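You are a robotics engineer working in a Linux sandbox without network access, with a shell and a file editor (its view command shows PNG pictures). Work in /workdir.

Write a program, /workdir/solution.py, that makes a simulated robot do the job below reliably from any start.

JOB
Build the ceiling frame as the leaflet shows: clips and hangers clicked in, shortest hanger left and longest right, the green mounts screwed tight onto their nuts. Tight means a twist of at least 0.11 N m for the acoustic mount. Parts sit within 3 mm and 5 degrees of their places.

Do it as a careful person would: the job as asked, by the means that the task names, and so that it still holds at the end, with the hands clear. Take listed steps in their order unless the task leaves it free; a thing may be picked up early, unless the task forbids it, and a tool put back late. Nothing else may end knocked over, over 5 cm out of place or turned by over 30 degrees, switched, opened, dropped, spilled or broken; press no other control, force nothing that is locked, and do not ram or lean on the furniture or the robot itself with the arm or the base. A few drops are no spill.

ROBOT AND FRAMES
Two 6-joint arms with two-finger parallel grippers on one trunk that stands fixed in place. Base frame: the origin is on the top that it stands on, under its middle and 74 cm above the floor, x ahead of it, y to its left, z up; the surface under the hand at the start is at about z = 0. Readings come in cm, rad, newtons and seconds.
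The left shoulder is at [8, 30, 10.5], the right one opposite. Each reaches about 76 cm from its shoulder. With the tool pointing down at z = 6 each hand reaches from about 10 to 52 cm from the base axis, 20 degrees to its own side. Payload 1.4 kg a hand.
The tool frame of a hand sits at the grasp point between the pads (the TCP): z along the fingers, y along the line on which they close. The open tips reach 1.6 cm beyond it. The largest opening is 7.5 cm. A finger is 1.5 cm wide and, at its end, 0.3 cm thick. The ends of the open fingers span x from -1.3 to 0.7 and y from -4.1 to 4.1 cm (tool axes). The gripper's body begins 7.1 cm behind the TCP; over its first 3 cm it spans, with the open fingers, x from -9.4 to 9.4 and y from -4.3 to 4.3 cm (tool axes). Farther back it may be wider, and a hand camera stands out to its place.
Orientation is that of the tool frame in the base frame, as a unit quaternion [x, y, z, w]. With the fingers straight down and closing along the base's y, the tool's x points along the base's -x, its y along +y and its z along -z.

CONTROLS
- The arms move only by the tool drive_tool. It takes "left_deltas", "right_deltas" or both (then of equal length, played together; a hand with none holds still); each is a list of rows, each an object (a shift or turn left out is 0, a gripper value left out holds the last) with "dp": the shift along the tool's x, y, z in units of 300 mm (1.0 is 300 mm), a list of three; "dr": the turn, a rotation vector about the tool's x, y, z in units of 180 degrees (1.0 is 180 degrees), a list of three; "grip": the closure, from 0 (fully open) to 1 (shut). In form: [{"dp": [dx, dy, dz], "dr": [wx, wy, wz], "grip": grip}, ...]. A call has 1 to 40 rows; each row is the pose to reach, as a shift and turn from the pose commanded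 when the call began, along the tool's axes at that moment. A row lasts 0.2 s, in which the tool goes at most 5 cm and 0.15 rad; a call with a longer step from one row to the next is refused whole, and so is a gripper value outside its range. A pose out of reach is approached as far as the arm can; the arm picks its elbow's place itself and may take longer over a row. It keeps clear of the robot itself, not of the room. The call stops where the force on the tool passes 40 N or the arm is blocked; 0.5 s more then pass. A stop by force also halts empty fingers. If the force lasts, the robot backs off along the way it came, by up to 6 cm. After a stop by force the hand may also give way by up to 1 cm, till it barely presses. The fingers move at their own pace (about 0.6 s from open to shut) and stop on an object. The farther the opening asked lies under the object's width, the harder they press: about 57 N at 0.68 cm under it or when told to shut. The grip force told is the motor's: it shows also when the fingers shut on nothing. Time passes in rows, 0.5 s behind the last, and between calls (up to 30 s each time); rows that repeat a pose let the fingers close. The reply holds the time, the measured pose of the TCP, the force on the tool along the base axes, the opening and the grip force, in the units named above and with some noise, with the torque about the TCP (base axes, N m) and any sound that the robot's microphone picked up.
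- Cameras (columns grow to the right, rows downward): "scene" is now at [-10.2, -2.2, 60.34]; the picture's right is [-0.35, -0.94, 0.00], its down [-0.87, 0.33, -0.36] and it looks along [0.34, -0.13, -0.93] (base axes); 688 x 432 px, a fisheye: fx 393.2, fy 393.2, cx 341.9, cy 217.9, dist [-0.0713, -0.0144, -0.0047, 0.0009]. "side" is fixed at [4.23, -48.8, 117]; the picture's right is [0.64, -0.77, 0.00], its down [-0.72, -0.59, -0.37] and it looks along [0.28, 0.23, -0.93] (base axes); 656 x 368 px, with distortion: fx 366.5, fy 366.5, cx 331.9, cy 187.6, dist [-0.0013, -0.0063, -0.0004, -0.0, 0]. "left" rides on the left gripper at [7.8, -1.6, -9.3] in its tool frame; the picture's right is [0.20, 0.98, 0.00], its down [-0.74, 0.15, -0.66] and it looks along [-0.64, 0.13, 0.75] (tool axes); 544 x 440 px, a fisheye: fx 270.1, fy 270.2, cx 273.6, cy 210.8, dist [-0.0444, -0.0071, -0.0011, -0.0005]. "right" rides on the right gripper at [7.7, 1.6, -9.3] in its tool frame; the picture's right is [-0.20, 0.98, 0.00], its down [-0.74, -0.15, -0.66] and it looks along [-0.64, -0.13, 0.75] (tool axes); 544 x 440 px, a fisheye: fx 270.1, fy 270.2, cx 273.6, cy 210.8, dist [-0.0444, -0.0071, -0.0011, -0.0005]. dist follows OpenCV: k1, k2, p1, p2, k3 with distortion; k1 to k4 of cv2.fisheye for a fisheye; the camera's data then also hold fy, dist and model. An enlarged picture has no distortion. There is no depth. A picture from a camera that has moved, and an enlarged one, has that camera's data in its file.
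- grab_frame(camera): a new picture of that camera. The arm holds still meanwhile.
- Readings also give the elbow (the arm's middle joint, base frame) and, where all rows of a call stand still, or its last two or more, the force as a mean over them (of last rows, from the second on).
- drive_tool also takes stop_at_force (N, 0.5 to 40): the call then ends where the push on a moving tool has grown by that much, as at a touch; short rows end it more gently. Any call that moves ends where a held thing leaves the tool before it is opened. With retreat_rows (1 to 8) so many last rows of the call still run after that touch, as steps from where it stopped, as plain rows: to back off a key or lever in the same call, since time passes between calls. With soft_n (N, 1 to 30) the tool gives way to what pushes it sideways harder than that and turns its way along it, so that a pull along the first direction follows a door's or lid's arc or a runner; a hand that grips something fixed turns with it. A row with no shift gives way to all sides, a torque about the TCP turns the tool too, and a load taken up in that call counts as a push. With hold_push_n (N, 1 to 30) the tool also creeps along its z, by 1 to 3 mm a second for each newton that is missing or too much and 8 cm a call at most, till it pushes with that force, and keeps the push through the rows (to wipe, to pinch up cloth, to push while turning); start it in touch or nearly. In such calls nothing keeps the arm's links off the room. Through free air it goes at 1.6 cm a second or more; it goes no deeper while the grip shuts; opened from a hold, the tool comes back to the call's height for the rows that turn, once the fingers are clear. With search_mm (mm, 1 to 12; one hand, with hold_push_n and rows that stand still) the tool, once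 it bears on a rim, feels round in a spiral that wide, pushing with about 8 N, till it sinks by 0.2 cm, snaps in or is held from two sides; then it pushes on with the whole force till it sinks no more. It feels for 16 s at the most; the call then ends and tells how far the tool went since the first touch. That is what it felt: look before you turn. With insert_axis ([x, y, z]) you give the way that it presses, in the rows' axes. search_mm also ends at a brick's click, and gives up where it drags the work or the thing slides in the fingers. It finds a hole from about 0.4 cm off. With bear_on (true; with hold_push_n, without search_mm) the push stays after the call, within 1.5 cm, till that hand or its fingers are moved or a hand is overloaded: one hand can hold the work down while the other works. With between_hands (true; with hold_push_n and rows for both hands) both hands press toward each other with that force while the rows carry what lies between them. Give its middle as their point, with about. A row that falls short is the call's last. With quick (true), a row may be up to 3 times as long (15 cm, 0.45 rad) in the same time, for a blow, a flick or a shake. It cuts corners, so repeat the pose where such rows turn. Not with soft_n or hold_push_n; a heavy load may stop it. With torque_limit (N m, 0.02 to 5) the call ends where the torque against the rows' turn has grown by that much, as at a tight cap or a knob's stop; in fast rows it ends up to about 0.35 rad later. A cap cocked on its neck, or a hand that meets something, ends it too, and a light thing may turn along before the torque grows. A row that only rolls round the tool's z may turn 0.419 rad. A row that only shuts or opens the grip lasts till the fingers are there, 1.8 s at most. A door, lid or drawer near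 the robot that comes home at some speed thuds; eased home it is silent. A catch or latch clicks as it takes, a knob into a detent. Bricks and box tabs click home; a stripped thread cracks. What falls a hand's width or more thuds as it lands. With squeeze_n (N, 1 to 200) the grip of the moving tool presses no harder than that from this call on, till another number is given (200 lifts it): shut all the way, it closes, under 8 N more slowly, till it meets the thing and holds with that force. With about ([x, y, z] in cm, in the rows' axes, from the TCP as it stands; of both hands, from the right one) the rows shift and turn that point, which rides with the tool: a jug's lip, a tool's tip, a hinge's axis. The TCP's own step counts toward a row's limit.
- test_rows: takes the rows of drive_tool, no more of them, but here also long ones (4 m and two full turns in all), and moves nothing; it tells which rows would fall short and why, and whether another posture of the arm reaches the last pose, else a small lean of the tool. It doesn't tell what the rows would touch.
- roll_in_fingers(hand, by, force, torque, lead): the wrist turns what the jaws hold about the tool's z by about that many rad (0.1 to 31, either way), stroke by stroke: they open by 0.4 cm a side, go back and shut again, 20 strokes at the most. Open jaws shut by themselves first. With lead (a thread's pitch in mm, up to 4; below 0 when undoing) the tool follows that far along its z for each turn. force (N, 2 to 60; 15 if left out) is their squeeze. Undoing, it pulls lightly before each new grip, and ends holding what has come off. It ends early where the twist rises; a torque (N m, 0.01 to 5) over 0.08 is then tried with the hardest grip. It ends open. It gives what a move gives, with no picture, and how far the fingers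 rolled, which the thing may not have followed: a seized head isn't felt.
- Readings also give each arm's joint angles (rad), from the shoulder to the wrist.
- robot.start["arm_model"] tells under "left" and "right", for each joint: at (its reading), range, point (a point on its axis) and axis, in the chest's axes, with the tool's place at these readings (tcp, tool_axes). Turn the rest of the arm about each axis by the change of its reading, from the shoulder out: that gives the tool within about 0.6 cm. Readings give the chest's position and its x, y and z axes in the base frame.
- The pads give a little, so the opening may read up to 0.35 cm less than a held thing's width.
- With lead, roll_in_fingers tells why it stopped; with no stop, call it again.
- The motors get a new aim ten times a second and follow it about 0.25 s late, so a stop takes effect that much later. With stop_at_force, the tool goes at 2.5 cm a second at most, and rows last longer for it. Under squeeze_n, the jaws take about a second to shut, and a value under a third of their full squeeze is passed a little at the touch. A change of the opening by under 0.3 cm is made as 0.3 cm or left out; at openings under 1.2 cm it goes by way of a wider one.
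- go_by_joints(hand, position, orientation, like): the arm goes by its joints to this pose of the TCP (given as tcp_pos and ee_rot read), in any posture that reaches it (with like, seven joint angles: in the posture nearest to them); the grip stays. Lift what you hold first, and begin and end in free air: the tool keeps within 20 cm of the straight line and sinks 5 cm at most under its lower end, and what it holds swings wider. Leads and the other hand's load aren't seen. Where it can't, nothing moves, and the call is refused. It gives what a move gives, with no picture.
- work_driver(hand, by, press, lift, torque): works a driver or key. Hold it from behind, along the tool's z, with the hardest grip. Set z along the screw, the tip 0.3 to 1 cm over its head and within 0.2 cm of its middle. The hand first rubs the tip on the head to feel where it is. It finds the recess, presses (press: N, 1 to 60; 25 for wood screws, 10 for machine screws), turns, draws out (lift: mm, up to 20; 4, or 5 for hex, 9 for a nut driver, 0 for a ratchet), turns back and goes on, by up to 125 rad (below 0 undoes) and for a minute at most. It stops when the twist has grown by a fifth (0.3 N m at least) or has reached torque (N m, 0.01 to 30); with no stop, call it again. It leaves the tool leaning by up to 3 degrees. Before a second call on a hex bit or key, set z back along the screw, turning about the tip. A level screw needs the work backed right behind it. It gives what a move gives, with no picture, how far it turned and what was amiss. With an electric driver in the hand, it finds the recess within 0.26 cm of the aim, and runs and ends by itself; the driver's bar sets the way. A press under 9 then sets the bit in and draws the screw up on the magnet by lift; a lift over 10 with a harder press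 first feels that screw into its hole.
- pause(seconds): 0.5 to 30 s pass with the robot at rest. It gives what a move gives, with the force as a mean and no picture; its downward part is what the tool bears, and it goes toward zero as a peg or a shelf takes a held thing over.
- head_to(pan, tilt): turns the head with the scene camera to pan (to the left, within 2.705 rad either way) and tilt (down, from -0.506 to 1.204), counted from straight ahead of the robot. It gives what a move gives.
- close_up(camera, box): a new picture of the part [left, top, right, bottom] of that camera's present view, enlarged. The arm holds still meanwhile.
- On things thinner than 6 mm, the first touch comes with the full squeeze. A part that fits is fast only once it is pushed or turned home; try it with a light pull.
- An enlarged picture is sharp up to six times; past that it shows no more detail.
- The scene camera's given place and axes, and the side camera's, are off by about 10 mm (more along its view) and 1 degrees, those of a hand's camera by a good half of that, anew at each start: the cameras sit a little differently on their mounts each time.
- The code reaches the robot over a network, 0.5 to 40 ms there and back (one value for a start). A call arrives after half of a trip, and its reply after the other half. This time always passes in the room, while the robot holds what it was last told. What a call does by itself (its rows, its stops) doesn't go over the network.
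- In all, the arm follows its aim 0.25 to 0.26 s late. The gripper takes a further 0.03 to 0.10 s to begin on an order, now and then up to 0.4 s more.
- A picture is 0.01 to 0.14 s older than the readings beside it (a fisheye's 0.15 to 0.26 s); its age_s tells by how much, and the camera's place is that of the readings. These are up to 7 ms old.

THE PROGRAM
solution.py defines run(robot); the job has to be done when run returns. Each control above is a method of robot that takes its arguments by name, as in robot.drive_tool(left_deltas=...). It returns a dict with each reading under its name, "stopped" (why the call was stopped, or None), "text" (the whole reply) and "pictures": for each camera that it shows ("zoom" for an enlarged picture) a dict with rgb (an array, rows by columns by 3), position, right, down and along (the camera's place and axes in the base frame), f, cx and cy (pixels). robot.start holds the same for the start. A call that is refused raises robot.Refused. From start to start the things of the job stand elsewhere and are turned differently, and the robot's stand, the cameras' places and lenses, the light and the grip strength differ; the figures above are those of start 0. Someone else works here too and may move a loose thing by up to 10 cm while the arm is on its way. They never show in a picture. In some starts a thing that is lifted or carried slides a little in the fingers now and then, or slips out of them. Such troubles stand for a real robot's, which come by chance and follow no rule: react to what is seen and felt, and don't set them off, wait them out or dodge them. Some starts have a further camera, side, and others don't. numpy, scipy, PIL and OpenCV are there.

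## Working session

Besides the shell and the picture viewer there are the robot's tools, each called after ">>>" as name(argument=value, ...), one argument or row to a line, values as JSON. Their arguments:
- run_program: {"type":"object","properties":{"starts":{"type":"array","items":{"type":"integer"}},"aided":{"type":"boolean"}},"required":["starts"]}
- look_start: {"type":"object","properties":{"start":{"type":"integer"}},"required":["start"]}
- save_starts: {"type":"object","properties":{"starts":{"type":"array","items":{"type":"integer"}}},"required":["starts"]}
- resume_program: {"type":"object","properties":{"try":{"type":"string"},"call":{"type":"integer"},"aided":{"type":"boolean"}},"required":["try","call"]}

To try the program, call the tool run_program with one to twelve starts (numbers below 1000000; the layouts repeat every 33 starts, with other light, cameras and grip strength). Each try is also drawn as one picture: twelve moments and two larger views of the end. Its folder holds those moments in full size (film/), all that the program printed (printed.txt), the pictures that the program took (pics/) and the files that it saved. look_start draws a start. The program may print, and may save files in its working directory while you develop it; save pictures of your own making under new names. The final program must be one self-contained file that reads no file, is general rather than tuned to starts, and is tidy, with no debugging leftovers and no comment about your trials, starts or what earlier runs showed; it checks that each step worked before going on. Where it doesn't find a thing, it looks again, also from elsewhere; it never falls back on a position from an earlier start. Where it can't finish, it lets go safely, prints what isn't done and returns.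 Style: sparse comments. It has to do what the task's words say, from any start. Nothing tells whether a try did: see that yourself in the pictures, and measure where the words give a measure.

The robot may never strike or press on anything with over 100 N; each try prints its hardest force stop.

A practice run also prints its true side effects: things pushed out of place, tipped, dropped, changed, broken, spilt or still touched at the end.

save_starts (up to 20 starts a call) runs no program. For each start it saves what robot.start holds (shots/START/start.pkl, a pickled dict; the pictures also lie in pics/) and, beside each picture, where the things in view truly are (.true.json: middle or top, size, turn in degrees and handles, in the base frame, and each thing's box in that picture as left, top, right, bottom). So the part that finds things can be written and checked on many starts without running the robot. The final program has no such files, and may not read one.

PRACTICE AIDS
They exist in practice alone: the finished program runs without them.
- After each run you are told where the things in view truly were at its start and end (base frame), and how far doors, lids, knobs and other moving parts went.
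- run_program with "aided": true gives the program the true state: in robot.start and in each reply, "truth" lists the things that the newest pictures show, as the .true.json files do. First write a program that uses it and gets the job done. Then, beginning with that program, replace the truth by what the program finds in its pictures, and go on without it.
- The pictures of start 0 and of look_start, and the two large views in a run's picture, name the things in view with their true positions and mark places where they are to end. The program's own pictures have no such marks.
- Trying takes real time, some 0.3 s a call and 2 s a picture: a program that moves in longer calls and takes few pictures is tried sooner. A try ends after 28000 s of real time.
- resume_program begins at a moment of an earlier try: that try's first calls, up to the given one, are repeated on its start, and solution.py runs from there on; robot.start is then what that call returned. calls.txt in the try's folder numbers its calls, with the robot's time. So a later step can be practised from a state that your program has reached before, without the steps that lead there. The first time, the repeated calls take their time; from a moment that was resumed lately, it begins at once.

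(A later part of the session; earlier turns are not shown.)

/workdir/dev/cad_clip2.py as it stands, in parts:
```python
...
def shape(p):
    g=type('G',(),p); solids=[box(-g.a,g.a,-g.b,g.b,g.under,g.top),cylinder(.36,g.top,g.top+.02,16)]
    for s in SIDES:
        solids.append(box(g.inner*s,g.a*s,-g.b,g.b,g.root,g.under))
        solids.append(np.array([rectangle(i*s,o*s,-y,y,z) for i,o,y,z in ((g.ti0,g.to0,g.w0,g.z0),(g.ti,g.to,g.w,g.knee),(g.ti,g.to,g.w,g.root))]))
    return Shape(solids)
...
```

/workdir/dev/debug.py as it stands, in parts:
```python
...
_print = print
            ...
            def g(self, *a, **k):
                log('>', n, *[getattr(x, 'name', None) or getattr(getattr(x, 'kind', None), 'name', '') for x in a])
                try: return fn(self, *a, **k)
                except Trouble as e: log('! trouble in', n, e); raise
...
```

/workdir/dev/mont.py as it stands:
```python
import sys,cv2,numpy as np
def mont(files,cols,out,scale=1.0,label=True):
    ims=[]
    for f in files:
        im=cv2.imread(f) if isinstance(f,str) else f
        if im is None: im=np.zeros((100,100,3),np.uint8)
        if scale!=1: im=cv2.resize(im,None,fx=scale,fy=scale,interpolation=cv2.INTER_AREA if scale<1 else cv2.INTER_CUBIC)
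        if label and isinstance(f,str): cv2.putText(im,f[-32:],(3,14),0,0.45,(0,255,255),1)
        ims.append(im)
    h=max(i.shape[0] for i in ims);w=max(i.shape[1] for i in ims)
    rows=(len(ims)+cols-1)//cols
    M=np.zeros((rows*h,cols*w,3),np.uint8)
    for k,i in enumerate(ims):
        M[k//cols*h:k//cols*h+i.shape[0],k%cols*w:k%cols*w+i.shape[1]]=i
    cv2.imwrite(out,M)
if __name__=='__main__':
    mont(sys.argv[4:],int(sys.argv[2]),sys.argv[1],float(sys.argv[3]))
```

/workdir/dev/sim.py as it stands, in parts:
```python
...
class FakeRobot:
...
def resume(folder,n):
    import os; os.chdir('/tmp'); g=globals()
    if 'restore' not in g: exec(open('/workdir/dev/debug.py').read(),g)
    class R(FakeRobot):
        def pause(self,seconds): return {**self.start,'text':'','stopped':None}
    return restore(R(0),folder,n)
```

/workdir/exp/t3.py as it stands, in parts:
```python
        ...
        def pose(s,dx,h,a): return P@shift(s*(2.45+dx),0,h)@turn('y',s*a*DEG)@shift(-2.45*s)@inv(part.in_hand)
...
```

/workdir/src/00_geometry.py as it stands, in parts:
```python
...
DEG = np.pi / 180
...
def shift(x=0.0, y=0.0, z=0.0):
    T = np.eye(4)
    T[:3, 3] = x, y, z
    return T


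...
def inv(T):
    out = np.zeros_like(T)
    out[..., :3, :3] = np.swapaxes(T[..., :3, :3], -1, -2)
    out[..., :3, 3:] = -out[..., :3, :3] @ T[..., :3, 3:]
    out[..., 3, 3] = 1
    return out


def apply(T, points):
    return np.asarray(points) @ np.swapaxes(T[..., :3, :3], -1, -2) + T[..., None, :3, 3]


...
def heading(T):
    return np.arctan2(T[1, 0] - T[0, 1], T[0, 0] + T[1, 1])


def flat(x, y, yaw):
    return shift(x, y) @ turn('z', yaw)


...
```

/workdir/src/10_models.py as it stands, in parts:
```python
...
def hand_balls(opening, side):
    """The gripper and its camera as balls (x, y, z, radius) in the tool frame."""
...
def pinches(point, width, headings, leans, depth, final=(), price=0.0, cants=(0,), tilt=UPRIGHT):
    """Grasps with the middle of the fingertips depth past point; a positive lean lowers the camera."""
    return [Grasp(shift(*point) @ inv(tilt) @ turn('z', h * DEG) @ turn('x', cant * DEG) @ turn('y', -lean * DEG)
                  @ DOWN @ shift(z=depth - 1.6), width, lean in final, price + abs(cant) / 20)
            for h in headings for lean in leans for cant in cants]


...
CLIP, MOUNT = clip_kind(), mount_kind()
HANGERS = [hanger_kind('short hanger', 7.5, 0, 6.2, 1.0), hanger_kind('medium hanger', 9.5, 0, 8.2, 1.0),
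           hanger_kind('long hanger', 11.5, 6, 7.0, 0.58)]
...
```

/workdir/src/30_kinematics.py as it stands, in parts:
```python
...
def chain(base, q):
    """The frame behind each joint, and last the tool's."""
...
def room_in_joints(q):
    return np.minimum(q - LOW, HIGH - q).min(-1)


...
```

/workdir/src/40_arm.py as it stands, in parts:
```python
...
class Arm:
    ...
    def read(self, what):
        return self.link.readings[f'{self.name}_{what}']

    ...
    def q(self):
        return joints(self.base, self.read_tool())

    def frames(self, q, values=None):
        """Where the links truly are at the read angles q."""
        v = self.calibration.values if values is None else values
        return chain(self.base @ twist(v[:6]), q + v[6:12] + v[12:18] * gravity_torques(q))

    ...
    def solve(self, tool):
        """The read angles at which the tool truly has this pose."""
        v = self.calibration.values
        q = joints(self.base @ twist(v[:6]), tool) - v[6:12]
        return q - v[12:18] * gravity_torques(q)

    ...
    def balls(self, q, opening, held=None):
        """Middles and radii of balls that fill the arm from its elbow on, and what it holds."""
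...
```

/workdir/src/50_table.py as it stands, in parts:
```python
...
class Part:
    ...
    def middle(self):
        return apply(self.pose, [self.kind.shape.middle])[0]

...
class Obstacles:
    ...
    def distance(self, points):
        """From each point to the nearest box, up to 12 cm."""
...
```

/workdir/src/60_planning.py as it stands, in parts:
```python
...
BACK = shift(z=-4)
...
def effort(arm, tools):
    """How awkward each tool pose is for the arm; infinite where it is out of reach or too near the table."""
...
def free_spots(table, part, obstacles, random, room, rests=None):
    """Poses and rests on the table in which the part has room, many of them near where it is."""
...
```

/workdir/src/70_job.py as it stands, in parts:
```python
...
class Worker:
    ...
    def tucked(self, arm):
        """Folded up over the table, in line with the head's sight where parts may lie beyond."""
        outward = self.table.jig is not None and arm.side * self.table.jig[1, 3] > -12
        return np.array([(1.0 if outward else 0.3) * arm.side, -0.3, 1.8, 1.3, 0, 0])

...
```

```bash
cd /workdir && cat src/50_table.py; cat dev/sim.py dev/debug.py exp/drop.py dev/build.py
```

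```text
# ---------------------------------------------------------------- what is where

FIXED = spread(0.02, 0.05)


class Part:
    """A part; its rest is one of its kind's, or None where it does not lie flat on the table."""

    def __init__(self, kind, rest, pose):
        self.kind, self.rest, self.pose = kind, rest, pose
        self.in_hand = self.grasp = self.width = self.place = None
        self.vague = True
        self.lost = self.fast = False
        self.turned = 0
        self.tried = []

    def held(self):
        return self.in_hand is not None

    def balls_in_hand(self):
        return np.c_[apply(self.in_hand, self.kind.balls[:, :3]), self.kind.balls[:, 3]]

    def fallen(self):
        return not any(self.rest is rest for rest in self.kind.rests)

    def doubt(self, far, degrees):
        if self.rest is None:
            return spread(far, degrees)
        along = 2.5 if self.vague and self.kind in CHANNELS else far
        return moved(spread((along, far, 0.06), (0.6, 0.8, degrees)), inv(self.rest))

    def lay(self, pose):
        self.pose = pose
        if self.rest is not None:
            T = pose @ self.kind.alike @ inv(self.rest)
            T = T[np.argmax(T[:, 2, 2] - 0.02 * (np.arange(len(T)) > 0))]
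            self.pose = flat(*T[:2, 3], heading(T)) @ self.rest

    def settle(self, pose):
        """Takes on any pose, and with it the rest that it is in, if it is in one."""
        self.rest, self.pose = None, pose
        middle = self.middle()
        for rest in self.kind.all_rests:
            upward = ((pose @ self.kind.alike)[:, 2, :3] @ rest[2, :3]).max()
            height = apply(rest, [self.kind.shape.middle])[0, 2]
            if upward > np.cos(min(0.18, 0.6 / self.kind.shape.radius)) and middle[2] < height + 0.7:
                self.rest = rest
        self.lay(pose)

    def middle(self):
        return apply(self.pose, [self.kind.shape.middle])[0]

    def corners(self, pose=None):
        grid = np.linspace(self.kind.shape.low, self.kind.shape.high, 5)
        return apply(self.pose if pose is None else pose, list(itertools.product(*grid.T)))


class Obstacles:
    def __init__(self, boxes):
        """boxes: (pose, low corner, high corner, growth) each."""
        self.back = inv(np.array([T @ shift(*(np.add(low, high) / 2)) for T, low, high, _ in boxes]))
        self.half = np.array([np.subtract(high, low) / 2 + grow for _, low, high, grow in boxes])

    def distance(self, points):
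        """From each point to the nearest box, up to 12 cm."""
        least = np.full(points.shape[:-1], 12.0)
        cloud = points.reshape(-1, 3)
        centre, size = (cloud.min(0) + cloud.max(0)) / 2, np.linalg.norm(np.ptp(cloud, axis=0)) / 2
        for back, half in zip(self.back, self.half):
            if np.linalg.norm(np.maximum(np.abs(apply(back, [centre])) - half, 0)) < size + 12:
                beyond = np.maximum(np.abs(apply(back, points)) - half, 0)
                least = np.minimum(least, np.sqrt((beyond ** 2).sum(-1)))
        return least


class Table:
    def __init__(self):
        self.jig = self.leaflet = None
        self.loose, self.fitted = [], []
        self.frame = JIG

    def fit_in(self, part, place):
        self.loose.remove(part)
        self.fitted.append(part)
        part.place, part.pose, part.fast = place, self.jig @ place, part.kind is not MOUNT
        self.reshape()

    def take_out(self, part):
        self.fitted.remove(part)
        self.loose.append(part)
        part.tried.append(part.place)
        part.place, part.rest, part.turned = None, None, 0
        self.reshape()

    def reshape(self):
        self.frame = Shape(JIG.solids + [S for part in self.fitted for S in part.kind.shape.placed(part.place)])

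    def undone(self):
        """The kinds and places, in the leaflet's order, of the parts that are not fast yet."""
        return [(kind, place) for step in STEPS for kind, place in step
                if not any(part.place is place and part.fast for part in self.fitted)]

    def places_for(self, part):
        """The free places of a part. A mount takes the thread of one rod only and tries them longest first."""
        places = [place for kind, place in self.undone() if kind is part.kind]
        if part.kind is MOUNT:
            return [min(places, key=lambda place: (sum(place is other for other in part.tried), -place[2, 3]))]
        return places

    def bodies(self, but=None):
        """What may hide a loose part."""
        return [(self.frame, self.jig), (LEAFLET, self.leaflet), (PEDESTALS, np.eye(4))] + [
            (part.kind.shape, part.pose) for part in self.loose if part is not but and not part.held()]

    def obstacles(self, but=(), arm=None):
        boxes = [(self.jig, S.min((0, 1)), S.max((0, 1)), 0) for S in JIG.solids if np.ptp(S[..., 2]) > 1]
        boxes += [(self.leaflet, LEAFLET.low, LEAFLET.high, 0.5), (self.leaflet, (0, -17, 0), (16, 17, 30), 0), *STAND]
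        for part in self.loose + self.fitted:
            if part not in but and not part.held():
                grow = 0 if part in self.fitted else 0.5 if part.vague else 0.2
                boxes += [(part.pose, low, high, grow) for low, high in part.kind.boxes]
        if arm:
            boxes += [(shift(*p), (0, 0, 0), (0, 0, 0), r) for p, r in zip(*arm.balls(arm.q(), 7.5)) if r > 1]
        return Obstacles(boxes)

    def has_room_for(self, part):
        """Whether a part that seems to be there is neither a picture on the leaflet nor one that is known."""
        x, y, _ = apply(inv(self.leaflet), [part.middle()])[0]
        twins = [other for other in self.loose + self.fitted if other.kind is part.kind and other is not part]
        return (x < -0.8 or abs(y) > 21.5) and all(np.linalg.norm(twin.middle() - part.middle()) > 1.5 for twin in twins)

    def on_top(self, points, margin=0.0):
        """Whether points lie over the table, and off the jig and the leaflet."""
        x, y, _ = np.moveaxis(apply(inv(self.jig), points), -1, 0)
        return ((np.asarray(points)[..., 0] > margin - 5) & (x < 36 - margin) & (np.abs(y) < 62.5 - margin)
                & ((np.abs(y) > np.where(x > 17.5, 21, 17)) | (x < -13.5) | (np.abs(x - 15.5) < 2)))


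class Hunt:
    """How likely a missing part is to lie at each point of a grid over the table and the jig."""

    def __init__(self, table, part):
        self.part = part
        cells = np.array(list(itertools.product(np.arange(-39, 36, 3.0), np.arange(-60, 61, 3.0), [1])))
        self.on_jig = (np.abs(cells[:, :2]) < (15.5, 18.5)).all(1)
        self.cells = apply(table.jig, cells) + np.outer(self.on_jig, (0, 0, 3))
        free = table.on_top(self.cells) & (table.obstacles().distance(self.cells) > 1)
        self.chance = np.where(self.on_jig, 0.3 * (part is not None), free)
        if part:
            self.chance /= 1 + (np.linalg.norm((self.cells - part.middle())[:, :2], axis=1) / 12) ** 3
        apart = np.linalg.norm(self.cells[:, None] - self.cells, axis=2)
        self.clutter = np.where(table.on_top(self.cells, 7) & ~self.on_jig, np.nan, 0)
        self.nearness = np.exp(-(apart / 9) ** 2) * (self.on_jig[:, None] == self.on_jig)

    def next_aim(self):
        best = (self.nearness @ self.chance).argmax()
        self.chance *= 1 - 0.5 * self.nearness[best]
        return self.cells[best], self.on_jig[best]

    def rule_out(self, look, bodies, reach, factor):
        seen = np.all([look.sees(self.cells + corner, bodies) for corner in rectangle(-2, 2, -2, 2, 0)], 0)
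        seen &= np.linalg.norm(self.cells - look.camera[:3, 3], axis=1) < reach
        self.chance[seen & ~self.on_jig] *= factor
        view = look.view
        edges = np.clip(view.steepness() - 0.15, 0, 0.3) * view.beside(look.cover(bodies), 13)
        u, v = view.pixels(apply(inv(look.camera), self.cells[seen])).astype(int).T
        self.clutter[seen] = np.fmin(self.clutter[seen], cv2.GaussianBlur(edges, (0, 0), 22)[v, u])

    def strays(self, table):
        """The spot, if any, at which all pictures so far show something that is not known; each is given once."""
        clutter = np.nan_to_num(self.clutter) * (table.obstacles().distance(self.cells) > 2.5)
        best = clutter.argmax()
        log('STRAY', self.cells[best], '%.3f' % clutter[best])
        if clutter[best] < 0.008:
            return []
        self.clutter[self.nearness[best] > 0.7] = 0
        return [self.cells[best]]


def recognise(look, part, bodies, far, leniency=0.0):
    """Fits the part and those like it, and makes it the one whose telltale edges show best."""
    guesses = [(part.kind, part.rest, part.pose)]
    for kind in part.kind.family:
        if kind is not part.kind:
            rest, pose = None, part.pose
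            if part.rest is not None:
                rest = kind.all_rests[[r is part.rest for r in part.kind.all_rests].index(True)]
                pose = part.pose @ inv(part.rest) @ rest
                pose[:2, 3] = part.pose[:2, 3]
            guesses += [(kind, rest, pose @ shift(x)) for x in ((3.5, -3.5) if kind in CHANNELS else (0,))]
    fits = [look.find(kind.shape, pose, part.doubt(far, 7 * far), bodies, 2) for kind, _, pose in guesses]
    least = part.kind.least - leniency
    good = [min(fit.score, fit.plain) > least for fit in fits]
    best = np.argmax([fit.proof + 3 * (fit is fits[0]) for fit in fits] + 999 * np.array(good))
    fit = fits[best]
    if good[best] and fit.count > 80 and fit.proof > 2:
        part.kind, part.rest, _ = guesses[best]
        part.lay(fit.world)
        return fit


def score_of(entry):
    return entry[0]


def best_first(found):
    return [part for score, part in sorted(found, key=score_of, reverse=True) if score > 0.28]


def spot_parts(look, table, kinds, bodies, every_way, around=None):
    """Likely parts on the table in a picture."""
    size = look.view.rgb.shape[0]
    seen = look.view.on_plane(look.camera, np.array(list(itertools.product((0, size), (0, size)))), 0)
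    if around is not None:
        seen = around[:2] + np.array([[-28], [28]])
    low = np.maximum(seen.min(0), (-8, table.jig[1, 3] - 66))
    high = np.minimum(seen.max(0), table.jig[:2, 3] + (40, 66))
    if (high - low).min() < 20:
        return []
    look.view.blank(look.cover(bodies))
    scan = Scan(look.view, look.camera, (low[0], high[0], low[1], high[1]))
    found = []
    for kind in kinds:
        for rest in kind.all_rests if every_way or kind in HANGERS else kind.rests:
            shape = Shape(kind.shape.placed(rest))
            upright = rest[2, 2] ** 2 > 0.9
            yaws = np.arange(0, 2 * np.pi / (len(kind.alike) if upright else 1), 0.4 / shape.radius)
            spots = [spot for _, spot in scan.best(shape, yaws, 30) if table.on_top(spot[:3, 3])]
            for spot in spots[:8 if kind is CLIP else 5]:
                part = Part(kind, rest, spot @ rest)
                if look.sees(apply(part.pose, kind.shape.starts), bodies).mean() > 0.6:
                    fit = look.find(kind.shape, part.pose, part.doubt(0.3, 30 / shape.radius), bodies, kind in CHANNELS)
                    part.lay(fit.world)
                    found.append((min(fit.score, fit.plain + 0.05), part))
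    return best_first(found)


def changed_spots(before, after, table, part, cover):
    """Points, the likeliest first, at which the table has changed between two pictures by the head."""
    view = after.view
    change = view.novelty(before.view) * view.beside(after.cover(cover))
    size = part.kind.shape.radius * view.f / 140
    change = cv2.GaussianBlur(change.astype('f4'), (0, 0), size)
    v, u = np.nonzero((change >= cv2.dilate(change, np.ones((2 * int(size) + 9,) * 2))) & (change > 0.002))
    low, high = (np.c_[view.on_plane(after.camera, np.c_[u, v], z), np.full(len(u), z)] for z in (1.5, 4))
    on_jig = (np.abs(apply(inv(table.jig), high)[:, :2]) < (14.5, 18)).all(1)
    spots = np.where(on_jig[:, None], high, low)
    chance = change[v, u] / (1 + (np.linalg.norm((spots - part.middle())[:, :2], axis=1) / 30) ** 2)
    log('CHANGES', [(spots[i].round(0).tolist(), round(float(change[v[i], u[i]]), 3)) for i in np.argsort(-chance)[:5]])
    return [spots[i] for i in np.argsort(-chance) if on_jig[i] or table.on_top(low[i])]


def grid(*ranges):
    return np.array(list(itertools.product(*(np.arange(low, high + 0.01, 0.4) for low, high in ranges))))


def sunk(shape, pose, bodies):
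    """How deep a shape would reach into the table or into bodies."""
    points = apply(pose, np.linspace(shape.starts, shape.ends, 4, endpoint=False).reshape(-1, 3))
    depths = [-other.distance(apply(inv(place), points)).min() for other, place in bodies]
    return max(-0.4 - points[:, 2].min(), *depths)


def support(looks, shape, pose, bodies):
    """Fits a shape in several pictures; returns the share of its edges that they bear out, and its pose."""
    for _ in range(2):
        doubt, fits = spread(0.3, 15 / shape.radius), []
        for look in looks:
            fits.append(look.find(shape, pose, doubt, bodies, 0))
            pose, doubt = fits[-1].world, look.doubt_after(fits[-1], doubt)
    shown, whole = (np.concatenate([fit.score * look.view.hits(shape, fit.pose, look.cover(cover))
                                    for look, fit in zip(looks, fits)]) for cover in (bodies, ()))
    return shown.sum() / (max(len(shown), 0.8 * len(whole)) + 40) - max(sunk(shape, pose, bodies) - 0.4, 0), pose


def find_fallen(looks, kind, around, bodies, random):
    """How well several pictures, the closest first, bear out a part that lies any way up near a point; its pose."""
    for look in looks:
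        look.view.blank(look.riders)
        look.view.drop_grain()
        for shape, pose in bodies:
            look.view.disregard(shape, inv(look.camera) @ pose)
    shape, seeds, climbed = kind.detailed, [], []
    slider = Slider(looks, shape, around)
    wide, close = grid((-4, 4), (-4, 4), (0.8 - around[2], 3.2)), grid(*[(-0.8, 0.8)] * 3)
    green = np.mean([look.greenness(around + wide, bodies) for look in looks], 0) * (kind is MOUNT)
    wide = wide[green >= 0.4 * green.max()]
    for rest in kind.all_rests * int(250 * shape.radius / len(kind.all_rests)):
        pose = turn('z', random.uniform(0, 2 * np.pi)) @ rest @ kind.jolt(random, random.uniform(0, 3.5))
        seeds.append(slider.best(shift(*around - apply(pose, [shape.middle])[0]) @ pose, wide, False))
    for _, pose in sorted(seeds, key=score_of, reverse=True)[:40]:
        best = slider.best(pose, close, True)
        for far in np.geomspace(0.6, 0.15, 20):
            best = max(best, slider.best(best[1] @ kind.jolt(random, far), close, True), key=score_of)
        climbed.append((best[0] * (1 - max(sunk(shape, best[1], bodies) - 0.6, 0)), best[1]))
    poses = [pose for _, pose in sorted(climbed, key=score_of, reverse=True)[:12]]
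    score, pose = max((support(looks, shape, pose, bodies) for pose in poses), key=score_of)
    return score * (0.75 + min(2.5 * green.max(), 0.75) if kind is MOUNT else 1), pose


def overlap(a, b):
    def within(a, b):
        points = apply(inv(b.pose) @ a.pose, a.kind.balls[:, :3])[:, None]
        return (np.maximum(b.kind.boxes[:, 0] - points, points - b.kind.boxes[:, 1]).max(-1) < 0.3).any()

    return within(a, b) or within(b, a)
exec(open('/workdir/dev/env.py').read())
class FakeRobot:
    class Refused(Exception): pass
    def __init__(self,s): self.start=pickle.load(open(f'/workdir/shots/{s}/start.pkl','rb'))
NAMES={'long channel':LONG,'short channel':SHORT,'saddle clip':CLIP,'acoustic mount':MOUNT,**{k.name:k for k in HANGERS}}
def part_of(t):
    k=NAMES[t['name']]; rest=k.rests[0]
    return Part(k,rest,flat(*t['centre'][:2],t['yaw']*DEG)@rest)
def world(s):
    w=Worker(FakeRobot(s)); B=pickle.load(open('/workdir/out/boards.pkl','rb'))[s]
    w.table.jig=flat(36 if B[0,3]>32.5 else 30,B[1,3],heading(B)); w.table.leaflet=w.table.jig@shift(17.2)@turn('y',32*DEG)
    w.table.loose=[part_of(t) for t in json.load(open(f'/workdir/shots/{s}/pics/000_scene.true.json'))['things']]
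    for p in w.table.loose: p.vague=False
    for a in w.arms: a.ready=True
    return w
def resume(folder,n):
    import os; os.chdir('/tmp'); g=globals()
    if 'restore' not in g: exec(open('/workdir/dev/debug.py').read(),g)
    class R(FakeRobot):
        def pause(self,seconds): return {**self.start,'text':'','stopped':None}
    return restore(R(0),folder,n)
# ---- development hooks (never part of the final program)
import pickle, sys, time, traceback
np.set_printoptions(precision=2, suppress=True, linewidth=200)
LOG = open('log.txt', 'w'); FITS = []; META = {}; STATE = {'n': 0, 'clock': 0, 'truth': None}
_print = print
def log(*a):
    _print('%4d %6.1f' % (STATE['n'], STATE['clock']), *a, file=LOG); LOG.flush()
def deg(x): return np.r_[x[:3], x[3:] / DEG]
def name_of(shape):
    for k in [LONG, SHORT, CLIP, MOUNT] + HANGERS:
        if k.shape is shape: return k.name
    return 'leaflet' if shape is LEAFLET else 'frame' if len(shape.solids) > 30 else 'other%d' % len(shape.solids)
_call = Link.__call__
def call(self, name, **k):
    STATE['n'] += 1
    r = _call(self, name, **k); STATE['clock'] = r.get('clock', STATE['clock'])
    if 'truth' in r: STATE['truth'] = r['truth']
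    if name not in ('close_up', 'head_to', 'pause'):
        h = k.get('hand') or ('left' if 'left_deltas' in k else 'right'); opts = {a: b for a, b in k.items() if 'deltas' not in a}
        extra = [l for l in r['text'].split('\n') if l.strip() and not l.startswith(('clock', 'left_', 'right_', 'chest', 'head', 'truth')) and 'joints allow' not in l and not (l.startswith('stops so far') and len(l) < 20)]
        log(' .', name[:5], h[0], len(k.get(h + '_deltas', ())), opts or '', np.array(r[h + '_tcp_pos']), 'F', np.array(r[h + '_wrist_force']), 'M', np.array(r[h + '_wrist_torque']), 'w', r[h + '_grip_width'], r[h + '_finger_force'], ' | '.join(extra)[:400])
    return r
Link.__call__ = call
_picture = Link.picture
def picture(self, camera, *a, **k):
    v = _picture(self, camera, *a, **k); v.n = STATE['n']; v.cam = camera
    cv2.imwrite('p%d.jpg' % v.n, v.rgb[..., ::-1], [1, 97]); META[v.n] = (v.f, v.centre, v.given); return v
Link.picture = picture
_locate = View.locate
def locate(self, shape, prior, cov, cover=(), searches=2):
    f = _locate(self, shape, prior, cov, cover, searches); who = sys._getframe(2).f_code.co_name
    if who != 'spot_parts':
        log(' fit', self.cam, 'pic', self.n, name_of(shape), 's %.2f %.2f n %d p %.0f sur %.1f' % (f.score, f.plain, f.count, f.proof, f.surprise), deg(untwist(inv(prior) @ f.pose)))
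        FITS.append((self.n, name_of(shape), f.score, self.outline(shape, f.pose, cover, 3)[1].astype('f2'), prior, cov, f.pose, f.information, [(c[0].solids if len(c[0].solids) < 30 else len(c[0].solids), c[1], c[2]) for c in cover] if self.cam != 'scene' else None))
    return f
View.locate = locate
def traced(cls, *names):
    for n in names:
        def wrap(fn, n=n):
            def g(self, *a, **k):
                log('>', n, *[getattr(x, 'name', None) or getattr(getattr(x, 'kind', None), 'name', '') for x in a])
                try: return fn(self, *a, **k)
                except Trouble as e: log('! trouble in', n, e); raise
            return g
        if hasattr(cls, n): setattr(cls, n, wrap(getattr(cls, n)))
traced(Worker, 'find_jig', 'survey', 'search_by_hand', 'search_by_head')
def dump(w=None):
    pickle.dump(FITS, open('fits.pkl', 'wb')); pickle.dump(META, open('meta.pkl', 'wb'))

traced(Builder, 'pick', 'put_down', 'fit', 'screw_down')
def describe(hop):
    if hop is None: return 'none'
    T = hop.pose @ hop.grasp.pose; P = hop.part.pose @ hop.grasp.pose
    return '%s %s %s lean %.0f to %s lean %.0f w %.1f%s %s cost %.1f' % (hop.part.kind.name, hop.arm.name, hop.part.middle().round(1), np.arccos(-P[2, 2].clip(-1, 1)) / DEG, T[:3, 3].round(1), np.arccos(-T[2, 2].clip(-1, 1)) / DEG, hop.grasp.width, ' rough' * hop.grasp.rough, 'PLACE' if hop.place is not None else 'spot', hop.cost)
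def print(*a, **k):
    log('PRINT', *a); _print('%d:' % STATE['n'], *a, **k)
_advance = Builder.advance
def advance(self):
    self.link('pause', seconds=0.5); checkpoint(self); _advance(self)
Builder.advance = advance
_survey = Worker.survey
def survey(self, *a):
    _survey(self, *a); log('KNOWN', ' '.join('%s(%.0f,%.0f)' % (p.kind.name[0] + p.kind.name.split()[-1][:2], *p.middle()[:2]) for p in self.table.loose), 'missing', [k.name for k in self.missing()])
Worker.survey = survey
_run = run
def run(robot):
    t0 = time.time()
    try: _run(robot)
    except Exception: _print('\n'.join(l[:160] for l in traceback.format_exc(limit=-4).split('\n') if '~~' not in l and '^^' not in l))
    finally: dump(); _print('real %.0f s, cpu %.0f s' % (time.time() - t0, time.process_time()))
KINDS = [LONG, SHORT, CLIP, MOUNT] + HANGERS
def shared(w):
    return [w.link, JIG] + KINDS + [r for k in KINDS for r in k.rests] + [p for s in STEPS for _, p in s] + [w.head.calibration.model] + w.arms + [Part, Table, Shape, Hop, Grasp, JIG.telltale] + [r for k in KINDS for r in k.all_rests[len(k.rests):]]
def checkpoint(w, **more):
    S = shared(w)
    class P(pickle.Pickler):
        def persistent_id(self, o): return next((i for i, x in enumerate(S) if x is o), None)
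    cal = lambda c: {k: v for k, v in c.__dict__.items() if k != 'model'}
    with open('cp_%d.pkl' % STATE['n'], 'wb') as f:
        P(f).dump(dict(table=w.table, head=cal(w.head.calibration), arms=[({k: v for k, v in a.__dict__.items() if k != 'calibration'}, cal(a.calibration)) for a in w.arms], more=more, lenses={k: {**v, 'rgb': v['rgb'].shape} for k, v in w.link.start['pictures'].items()}))
def restore(robot, folder, n):
    class R:
        start = pickle.load(open('/workdir/shots/0/start.pkl', 'rb')); Refused = robot.Refused
    w = Builder(R); S = shared(w)
    class U(pickle.Unpickler):
        def persistent_load(self, i): return S[i]
    d = U(open('/workdir/runs/%s/cp_%d.pkl' % (folder, n), 'rb')).load()
    w.table = d['table']; w.table.reshape(); w.head.calibration.__dict__.update(d['head'])
    for a, (own, cal) in zip(w.arms, d['arms']): a.__dict__.update(own); a.calibration.__dict__.update(cal)
    w.link.robot = robot; w.link.start = {'pictures': {k: {**v, 'rgb': np.zeros(v['rgb']) if isinstance(v['rgb'], tuple) else v['rgb']} for k, v in d['lenses'].items()}}; STATE['n'] = n
    w.link.readings = robot.start
    return w, d['more']
def truth_of(name):
    return [(t['centre'], t.get('yaw'), t.get('tilt')) for t in STATE['truth'] or [] if name in t['name']]
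def pack(look):
    v = look.view
    return dict(rgb=v.rgb, f=v.f, centre=v.centre, given=v.given, camera=look.camera, cov=look.cov, riders=[(r[0].solids, r[1], r[2]) for r in look.riders])
_find_fallen = find_fallen
def find_fallen(looks, kind, around, bodies, random):
    w = sys._getframe(1).f_locals['self']; checkpoint(w); View.locate = _locate
    try: score, pose = _find_fallen(looks, kind, around, bodies, random)
    finally: View.locate = locate
    back = inv(w.table.jig); mid = apply(pose, [kind.shape.middle])[0]
    truth = [(apply(back, [t['centre']])[0].round(0).tolist(), t['tilt']) for t in STATE['truth'] or [] if kind.name.split()[-1] in t['name'] and np.linalg.norm(t['centre'] - around) < 12]
    log('EXAM', kind.name, 'around', apply(back, [around])[0].round(0), 'score %.2f' % score, 'at', apply(back, [mid])[0].round(1), 'tilt %.0f' % (np.arccos(pose[2, 2].clip(-1, 1)) / DEG), truth)
    pickle.dump(dict(kind=kind.name, around=around, score=score, pose=pose, looks=[pack(l) for l in looks], before=[], after=[]), open('drop_%d.pkl' % STATE['n'], 'wb'))
    return score, pose
traced(Worker, 'search_by_change')
# practice only: lets a held part fall over the jig, to exercise the recovery
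import os as _os
DROP = {'rng': np.random.default_rng(int(time.time() * 1e6 + _os.getpid()) % 1000000), 'done': {}}
CHANCE = {'long channel': 0.1, 'clip': 0.13, 'short hanger': 0.16, 'mount': 0.2}
MOST = {'long channel': 1, 'clip': 1, 'short hanger': 1, 'mount': 1}
_drive = Arm.drive
def drive(self, poses, opening=None, origin=None, **options):
    if self.held and opening is None and origin is None and not options and sys._getframe(1).f_code.co_name == 'follow':
        name = self.held.kind.family[0].name
        at = apply(inv(DROP['w'].table.jig), poses[:40, :3, 3])
        over = np.arange(len(at))
        if len(over) and DROP['done'].get(name, 0) < MOST[name] and DROP['rng'].random() < CHANCE[name]:
            DROP['done'][name] = DROP['done'].get(name, 0) + 1
            _drive(self, poses[:DROP['rng'].choice(over) + 1])
            print('INJECTED', self.held.kind.name, apply(inv(DROP['w'].table.jig), [self.tool()[:3, 3]])[0].round(0))
            held, self.held = self.held, None
            self.grip(7.5); self.link('pause', seconds=1.0); self.held = held
            return _drive(self, np.array([self.read_tool()] * 2), 0)
    return _drive(self, poses, opening, origin, **options)
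Arm.drive = drive
def _run(robot):
    builder = DROP['w'] = Builder(robot)
    attempt(builder.build)
    undone = [kind.name for kind, _ in builder.table.undone()]
    print('Not done: ' + ', '.join(undone) if undone else 'The ceiling frame is built.')
import glob,sys
def source(): return '\n\n'.join(open(f).read() for f in sorted(glob.glob('/workdir/src/*.py')))
if __name__=='__main__':
    s=source()
    for f in sys.argv[1:]: s+='\n\n'+open(f).read()
    open('/workdir/solution.py','w').write(s); print(len(s.splitlines()),'lines')
```

```bash
cd /workdir && cat dev/env.py dev/ed.py; cat > /tmp/t.py <<'E'
exec(open('/workdir/dev/sim.py').read())
for f,n in (('048_start15',1320),('048_start15',1384)):
    w=resume(f,n)[0]
    for a in w.arms: a.q=lambda a=a:w.tucked(a)
    p=w.table.loose[0]; _print(p.middle(),p.pose[2,2],[p.rest is r for r in MOUNT.all_rests])
    obstacles=w.table.obstacles(but=[p])
    spots=free_spots(w.table,p,obstacles,w.random,3)
    holds=np.array([g.pose for g in MOUNT.all_grasps])
    _print(len(holds))
    for a in w.arms:
        c0=effort(a,p.pose@holds)+effort(a,p.pose@holds@BACK)
        _print(a.name,'pick',np.isfinite(c0).sum())
        for r in MOUNT.all_rests:
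            P=np.array([s[0] for s in spots if s[1] is r]); T=P[:,None]@holds
            c=effort(a,T)+effort(a,shift(z=2)@T@shift(z=-1))
            _print('  rest',r[2,2].round(2),len(P),'feasible',np.isfinite(c).sum(),'from pick',np.isfinite(c+c0).sum(), 'grasps', np.isfinite(c).any(0).sum(), 'spots', np.isfinite(c).any(1).sum())
E
python3 /tmp/t.py
```

```text
import sys,json,glob,pickle,time; sys.path.insert(0,'/workdir/dev')
for _f in sorted(glob.glob('/workdir/src/*.py')): exec(compile(open(_f).read(),_f,'exec'))
from u import load,pin,save
from mont import mont
np.set_printoptions(precision=2,suppress=True,linewidth=170)
def draw(view,shape,T,cover=(),im=None,sc=1,col=(0,255,0),step=3):
    if im is None: im=cv2.resize(view.rgb,None,fx=sc,fy=sc,interpolation=cv2.INTER_CUBIC)
    _,uv,_=view.outline(shape,T,cover,step)
    for u in (uv+.5)*sc-.5: im[int(round(u[1])),int(round(u[0]))]=col
    return im
def show(ims,cols=3,sc=1,out='/workdir/out/m.png'): mont([np.ascontiguousarray(i[...,::-1]) for i in ims],cols,out,sc)
def deg(x): return np.r_[x[:3],x[3:]/DEG]
def sub(f,a,b):
    import glob
    f=glob.glob('/workdir/src/%s*.py'%f)[0]
    s=open(f).read(); assert s.count(a)==1,(f,a,s.count(a)); open(f,'w').write(s.replace(a,b))
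[51.14 10.74  1.46] -1.0 [False, True, False]
776
left pick 55
  rest 1.0 150 feasible 16810 from pick 0 grasps 399 spots 107
  rest -1.0 150 feasible 9247 from pick 2424 grasps 216 spots 110
  rest 0.12 150 feasible 1063 from pick 0 grasps 369 spots 80
right pick 10
  rest 1.0 150 feasible 16008 from pick 0 grasps 399 spots 134
  rest -1.0 150 feasible 6673 from pick 432 grasps 216 spots 128
  rest 0.12 150 feasible 1138 from pick 0 grasps 377 spots 90
[27.32 17.54  1.46] -1.0 [False, True, False]
776
left pick 111
  rest 1.0 150 feasible 17800 from pick 0 grasps 399 spots 111
  rest -1.0 150 feasible 10877 from pick 5977 grasps 216 spots 114
  rest 0.12 150 feasible 1394 from pick 0 grasps 397 spots 83
right pick 40
  rest 1.0 150 feasible 18112 from pick 0 grasps 399 spots 142
  rest -1.0 150 feasible 7595 from pick 1636 grasps 216 spots 135
  rest 0.12 150 feasible 1255 from pick 0 grasps 386 spots 104
```

```bash
cd /workdir && cat > /tmp/t.py <<'E'
exec(open('/workdir/dev/sim.py').read())
w=resume('048_start15',1384)[0]
for a in w.arms: a.q=lambda a=a:w.tucked(a)
p=w.table.loose[0]
obstacles=w.table.obstacles(but=[p])
spots=free_spots(w.table,p,obstacles,w.random,3)
a=w.arms[0]
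for z,wd in ((0.15,3.16),(1.45,2.9),(2.75,3.8)):
  _print('z',z)
  for lean in range(-180,180,8):
    holds=np.array([g.pose for g in pinches((0,0,z),wd,range(0,360,15),[lean],0.6)])
    row=[]
    for r in MOUNT.all_rests:
        P=np.array([s[0] for s in spots if s[1] is r]); T=P[:,None]@holds
        c=effort(a,T)+effort(a,shift(z=2)@T@shift(z=-1)); row.append(int(np.isfinite(c).sum()))
    own=(MOUNT.shape.distance(apply(holds[0],hand_balls(wd+1.1,1)[:,:3]))-hand_balls(wd+1.1,1)[:,3]).min()
    if sum(x>0 for x in row)>1: _print(lean,row,'%.2f'%own)
E
python3 /tmp/t.py
```

```text
z 0.15
z 1.45
-36 [1043, 0, 103] 0.19
44 [1013, 0, 30] 0.21
z 2.75
-44 [815, 0, 105] 0.56
-36 [969, 0, 89] 0.55
44 [1021, 0, 31] 0.55
52 [921, 0, 110] 0.55
```

```bash
cd /workdir && cat > /tmp/t.py <<'E'
exec(open('/workdir/dev/sim.py').read())
w=resume('048_start15',1384)[0]
for a in w.arms: a.q=lambda a=a:w.tucked(a)
p=w.table.loose[0]
obstacles=w.table.obstacles(but=[p])
spots=free_spots(w.table,p,obstacles,w.random,3)
a=w.arms[0]
for x,z,wd,d in ((0,0.15,3.16,.6),(0,0.15,3.16,.3),(0,0.3,3.16,.3)):
  _print('z',z,d)
  for lean in [*range(120,150,3),*range(-135,-105,3)]:
    holds=np.array([g.pose for g in pinches((x,0,z),wd,range(0,360,15),[lean],d)])
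    row=[]
    for r in MOUNT.all_rests[1:]:
        P=np.array([s[0] for s in spots if s[1] is r]); T=P[:,None]@holds
        c=effort(a,T)+effort(a,shift(z=2)@T@shift(z=-1)); row.append(int(np.isfinite(c).sum()))
    own=(MOUNT.shape.distance(apply(holds[0],hand_balls(wd+1.1,1)[:,:3]))-hand_balls(wd+1.1,1)[:,3]).min()
    _print(lean,row,'%.2f'%own,end=' | ')
  _print()
E
python3 /tmp/t.py
```

```text
z 0.15 0.6
120 [0, 116] 0.56 | 123 [0, 114] 0.55 | 126 [0, 108] 0.55 | 129 [0, 104] 0.55 | 132 [0, 37] 0.55 | 135 [804, 0] 0.56 | 138 [853, 0] 0.56 | 141 [924, 0] 0.56 | 144 [971, 0] 0.55 | 147 [1043, 0] 0.55 | -135 [1003, 0] 0.54 | -132 [964, 0] 0.55 | -129 [935, 0] 0.55 | -126 [0, 0] 0.56 | -123 [0, 33] 0.56 | -120 [0, 34] 0.57 | -117 [0, 36] 0.57 | -114 [0, 37] 0.57 | -111 [0, 43] 0.58 | -108 [0, 132] 0.58 | 
z 0.15 0.3
120 [0, 116] 0.57 | 123 [0, 113] 0.57 | 126 [0, 107] 0.57 | 129 [0, 104] 0.58 | 132 [744, 69] 0.58 | 135 [788, 0] 0.59 | 138 [837, 0] 0.59 | 141 [898, 0] 0.58 | 144 [950, 0] 0.58 | 147 [1013, 0] 0.57 | -135 [1002, 0] 0.57 | -132 [954, 0] 0.57 | -129 [927, 0] 0.57 | -126 [895, 0] 0.56 | -123 [0, 33] 0.56 | -120 [0, 33] 0.56 | -117 [0, 97] 0.55 | -114 [0, 103] 0.55 | -111 [0, 113] 0.55 | -108 [0, 131] 0.54 | 
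z 0.3 0.3
120 [0, 116] 0.57 | 123 [0, 114] 0.57 | 126 [0, 107] 0.57 | 129 [0, 104] 0.58 | 132 [0, 71] 0.58 | 135 [795, 0] 0.59 | 138 [846, 0] 0.59 | 141 [907, 0] 0.58 | 144 [958, 0] 0.58 | 147 [1033, 0] 0.57 | -135 [1000, 0] 0.57 | -132 [952, 0] 0.57 | -129 [927, 0] 0.57 | -126 [0, 0] 0.56 | -123 [0, 33] 0.56 | -120 [0, 33] 0.56 | -117 [0, 96] 0.55 | -114 [0, 104] 0.55 | -111 [0, 115] 0.55 | -108 [0, 131] 0.54 | 
```

```bash
cd /workdir && ls runs | sed 's/_start.*//' | sort | uniq -c | tail -12 | tr '\n' ' '; echo; grep -h " EXAM " runs/04[3-8]*/log.txt | awk '{ for(i=1;i<=NF;i++) if($i=="score") s=$(i+1); if (s>0.3) print }' | sed -E 's/.*EXAM ([a-z ]+) around.*score ([0-9.]+) at \[[^]]*\] tilt ([0-9]+).*/\1 \3/' | awk '{t=$NF; $NF=""; b=int((t+15)/30)*30; print $0, b}' | sort | uniq -c
```

```text
      6 037       8 038       1 039       2 040       1 041      12 042       1 043       2 044      12 045       1 046       1 047      12 048 
     15 clip  0
      1 clip  150
      8 clip  180
      9 clip  30
      1 clip  60
      2 clip  90
     13 long channel  0
      1 long hanger  150
      1 long hanger  60
      2 long hanger  90
      2 medium hanger  0
      1 medium hanger  60
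      8 medium hanger  90
      4 mount  0
      4 mount  120
      2 mount  150
      2 mount  180
      1 mount  30
      1 mount  60
     22 mount  90
      7 short channel  0
      4 short channel  30
      4 short hanger  0
      1 short hanger  120
      6 short hanger  90
```

```bash
cd /workdir && cat dev/lg.sh; dev/lg.sh 048_start26 858 874 | cut -c1-330
```

```text
#!/bin/bash
# lg.sh run from to [grep -v pattern] [width]
awk -v a=$2 -v b=$3 '$1>=a && $1<=b' /workdir/runs/$1/log.txt | grep -v "${4:- fit [lrs]}" | sed 's/ M \[[^]]*\]//; s/[a-z]* hand out of reach, approached as far as the arm can/OOR/; s/  */ /g' | cut -c1-${5:-170}
 858 1232.3 . drive l 10 [36.45 23.95 15.33] F [-1.9 0.6 -2.6] w 7.46 0.1 
 860 1238.9 . drive l 30 [35.86 35.05 16.04] F [0.3 0.8 0.4] w 7.46 0.0 
 861 1238.9 EXAM medium hanger around [ 5. 35. 2.] score 0.36 at [ 4.3 32.8 1.1] tilt 90 [([3.0, 34.0, 1.0], 90)]
 861 1238.9 KNOWN mmo(44,14) mmo(67,24) mmo(60,20) lha(15,40) mha(41,24) missing []
 862 1246.6 HOP medium hanger left [41. 24.3 1.3] lean 38 to [13.4 -2.7 8.9] lean 52 w 1.0 spot cost 7.6
 862 1246.6 > pick left medium hanger 
 863 1249.3 . drive l 8 [37.72 19.93 5.29] F [-0.6 2.6 -0.4] w 3.17 0.1 
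 865 1251.1 . drive l 4 [38.51 20.31 4.21] F [ 0.6 -0.2 2.1] w 3.17 0.1 
 866 1252.2 . drive l 3 [38.57 20.3 4.11] F [-0.1 -1.5 1.7] w 3.17 0.0 the left forearm leant on something, up to 8 N
 867 1253.3 . drive l 3 [38.62 20.28 3.96] F [ 0.7 -2.6 2.9] w 3.17 0.1 the left forearm leant on something, up to 9 N
 868 1254.4 . drive l 3 [38.53 20.31 3.91] F [-0.6 -0.5 4.8] w 3.17 0.1 the left forearm leant on something, up to 10 N
 870 1256.3 . drive l 6 [37.88 23.07 2.02] F [-1.1 1.2 1.2] w 3.17 0.1 the left forearm leant on something, up to 17 N | stops so far: 1, the hardest at 52 N | stopped in
 870 1256.3 ! trouble in pick the left hand has met something
 870 1256.3 PRINT Setback: the left hand has met something
 871 1257.3 HOP medium hanger left [40.9 24.6 1.3] lean 22 to [ 12.6 -11.2 8.6] lean 68 w 1.0 spot cost 7.9
 871 1257.3 > pick left medium hanger 
 872 1259.6 . drive l 6 [37.4 21.69 5.99] F [ 0.6 0.9 -1.2] w 3.17 0.0 stops so far: 1, the hardest at 52 N
 873 1260.9 . drive l 4 [38.02 20.97 6.11] F [-1.2 1.4 -0.9] w 3.17 0.0 stops so far: 1, the hardest at 52 N
```

```bash
cd /workdir && ls runs/048_start26 | grep -v "^p[0-9]\|^cp_\|^drop_" ; sed -n 864,872p runs/048_start26/calls.txt | cut -c1-400; ls runs/048_start26/cp_86* ; grep -h "leant on" runs/04*/log.txt | sed -E 's/.*(the [a-z]+ [a-z ]+ leant on something).*/\1/' | sort | uniq -c; grep -l "leant on" runs/0[34]*/log.txt
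```

```text
calls.txt
film
film.png
fits.pkl
log.txt
meta.pkl
pics
printed.txt
solution.py
864 1249.3 s close_up
865 1251.1 s drive_tool
866 1252.2 s drive_tool
867 1253.3 s drive_tool
868 1254.4 s drive_tool
869 1254.5 s close_up
870 1256.3 s drive_tool
871 1257.3 s pause
872 1259.6 s drive_tool
runs/048_start26/cp_861.pkl
runs/048_start26/cp_862.pkl
      4 the left forearm leant on something
      9 the right forearm leant on something
      1 the right upper arm leant on something
runs/042_start54/log.txt
runs/045_start28/log.txt
runs/048_start26/log.txt
```

```bash
cd /workdir && for r in 042_start54 045_start28; do echo $r; n=$(grep "leant on" runs/$r/log.txt | head -1 | awk '{print $1}'); grep " HOP " runs/$r/log.txt | awk -v n=$n '$1<=n' | tail -1 | cut -c1-200; grep "leant on" runs/$r/log.txt | sed 's/ M \[[^]]*\]//; s/  */ /g' | cut -c1-200; done
cat > /tmp/t.py <<'E'
exec(open('/workdir/dev/sim.py').read())
w=resume('048_start26',862)[0]
for a in w.arms: a.q=lambda a=a:w.tucked(a)
p=[p for p in w.table.loose if p.kind is HANGERS[1]][0]; a=w.arms[0]
_print('jig',w.table.jig[:3,3],heading(w.table.jig)/DEG, [(q.kind.name,q.middle()) for q in w.table.loose+w.table.fitted[-1:]])
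T=np.array([p.pose@g.pose@shift(z=-2) for g in p.kind.all_grasps]); q=a.solve(T); R=chain(a.base,q)[-1]
d=np.linalg.norm(R[:,:3,3]-[38.57,20.3,4.11],axis=1)+9*(room_in_joints(q)<0)
for i in np.argsort(d)[:2]:
    _print(d[i],q[i]); m,r=a.balls(q[i],3.2); O=w.table.obstacles(but=[p])
    _print(np.c_[m,O.distance(m)-r][:6]); _print([F[:3,3] for F in a.frames(q[i])])
E
python3 /tmp/t.py
```

```text
042_start54
 84 140.9 . drive l 26 [ 18.06 -19.57 16.49] F [2.4 1.5 1.4] w 6.0 0.1 the right upper arm leant on something, up to 4 N
045_start28
 461  743.3 HOP clip right [40.6 -7.6  2. ] lean 33 to [ 38.7 -21.1   5.8] lean 62 w 4.2 spot cost 12.3
 464 754.9 . drive r 3 [ 38.43 -19.1 7.8 ] F [0.4 1.7 0.6] w 4.09 51.9 the right forearm leant on something, up to 6 N
 465 755.9 . drive r 2 [ 38.59 -19.18 7.57] F [-0.5 1.4 1.8] w 4.09 52.5 the right forearm leant on something, up to 9 N
 466 757.2 . drive r 4 [ 38.61 -19.26 7.29] F [-0.7 -0.4 3. ] w 4.09 51.9 the right forearm leant on something, up to 12 N
 467 758.1 . drive r 2 [ 38.62 -19.26 7.26] F [-1.8 0.7 4.1] w 4.09 52.0 the right forearm leant on something, up to 14 N
 468 759.0 . drive r 2 [ 38.62 -19.26 7.24] F [-1.5 0.3 4.4] w 4.09 52.0 the right forearm leant on something, up to 16 N
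 469 759.9 . drive r 2 [ 38.63 -19.26 7.2 ] F [-2.5 0.3 4.1] w 4.09 51.8 the right forearm leant on something, up to 17 N
 470 760.9 . drive r 2 [ 38.8 -19.82 7.09] F [-0.6 -0.9 1.4] w 4.09 52.4 the right forearm leant on something, up to 15 N
 471 762.0 . drive r 2 [ 38.85 -19.82 7.16] F [-0.1 1. 2.3] w 6.29 0.1 the right forearm leant on something, up to 11 N
 472 763.7 . drive r 6 [ 37.48 -18.03 9.57] F [ 0.8 -2. 0.8] w 6.29 0.1 the right forearm leant on something, up to 7 N
jig [36.43 -8.42  0.  ] -0.4924729705861089 [('mount', array([43.59, 14.26,  1.46])), ('mount', array([67.17, 23.61,  1.46])), ('mount', array([59.79, 19.91,  1.46])), ('long hanger', array([14.68, 40.07,  1.06])), ('medium hanger', array([40.98, 24.32,  1.3 ])), ('short hanger', array([36.52,  2.08,  6.83]))]
0.9384943609206414 [-0.67  0.49  1.6   1.28 -0.62  1.23]
[[17.29 19.57 33.81  7.5 ]
 [21.57 16.12 30.72  7.5 ]
 [25.86 12.67 27.64  7.5 ]
 [30.14  9.23 24.55  7.5 ]
 [34.43  5.78 21.47  6.96]
 [33.32  6.81 14.22  1.7 ]]
[array([ 6.55, 28.92, -0.07]), array([ 7.98, 27.57, 10.44]), array([17.29, 19.57, 33.81]), array([34.43,  5.78, 21.47]), array([33.32,  6.81, 14.22]), array([33.32,  6.81, 14.22]), array([38.81, 19.35,  3.82])]
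1.1050320724058083 [-0.62  0.42  1.61  1.25 -0.5   1.32]
[[16.36 21.22 34.65  7.5 ]
 [20.96 17.91 31.9   7.5 ]
 [25.57 14.6  29.14  7.5 ]
 [30.17 11.29 26.38  7.5 ]
 [34.78  7.98 23.62  7.5 ]
 [34.1   8.6  16.27  4.  ]]
[array([ 6.55, 28.92, -0.07]), array([ 8.05, 27.66, 10.44]), array([16.36, 21.22, 34.65]), array([34.78,  7.98, 23.62]), array([34.1 ,  8.6 , 16.27]), array([34.1 ,  8.6 , 16.27]), array([38.95, 19.69,  4.07])]
```

```bash
cd /workdir && cat > /tmp/t.py <<'E'
exec(open('/workdir/dev/sim.py').read())
import os
n=max(int(f[3:-4]) for f in os.listdir('/workdir/runs/045_start28') if f.startswith('cp_') and int(f[3:-4])<=462)
w=resume('045_start28',n)[0]; _print(n)
a=w.arms[1]; p=a.held
_print('jig',w.table.jig[:3,3],heading(w.table.jig)/DEG, [(q.kind.name,q.middle()) for q in w.table.loose+w.table.fitted[-1:]])
P=[flat(38.7,-21.1,y*15*DEG)@r for y in range(24) for r in CLIP.all_rests]
T=np.array([pp@inv(p.in_hand) for pp in P]); T[:,:3,3]=[38.7,-21.1,5.8]
T=T[np.abs(np.arccos(-T[:,2,2])/DEG-62)<8]; q=a.solve(T); ok=room_in_joints(q)>0
for qq in q[ok]:
    m,r=a.balls(qq,4.2); O=w.table.obstacles(but=[p]); _print(qq,chain(a.base,qq)[-1][:3,3],m[4],m[5],(O.distance(m)-r)[:6])
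E
python3 /tmp/t.py; ls runs/045_start28/film
```

```text
461
jig [36.59 12.14  0.  ] -0.2928549455281946 [('mount', array([50.56, 38.03,  1.46])), ('mount', array([57.07, 50.76,  1.46])), ('medium hanger', array([47.83, 61.39,  1.3 ])), ('mount', array([67.96, 39.75,  1.46])), ('clip', array([ 35.46, -30.62,   1.54])), ('clip', array([ 53.31, -17.19,   1.54])), ('clip', array([ 47.5 , -36.92,   1.54])), ('short hanger', array([36.23, 62.51,  1.3 ])), ('long hanger', array([15.88, 60.46,  1.06])), ('clip', array([ 26.38, -39.33,   1.54])), ('clip', array([40.63, -7.58,  1.97])), ('clip', array([29.33,  1.67,  3.44]))]
00_0s.png
01_79s.png
02_134s.png
03_282s.png
04_473s.png
05_811s.png
06_1000s.png
07_1366s.png
08_1680s.png
09_2326s.png
10_2715s.png
11_3078s.png
```

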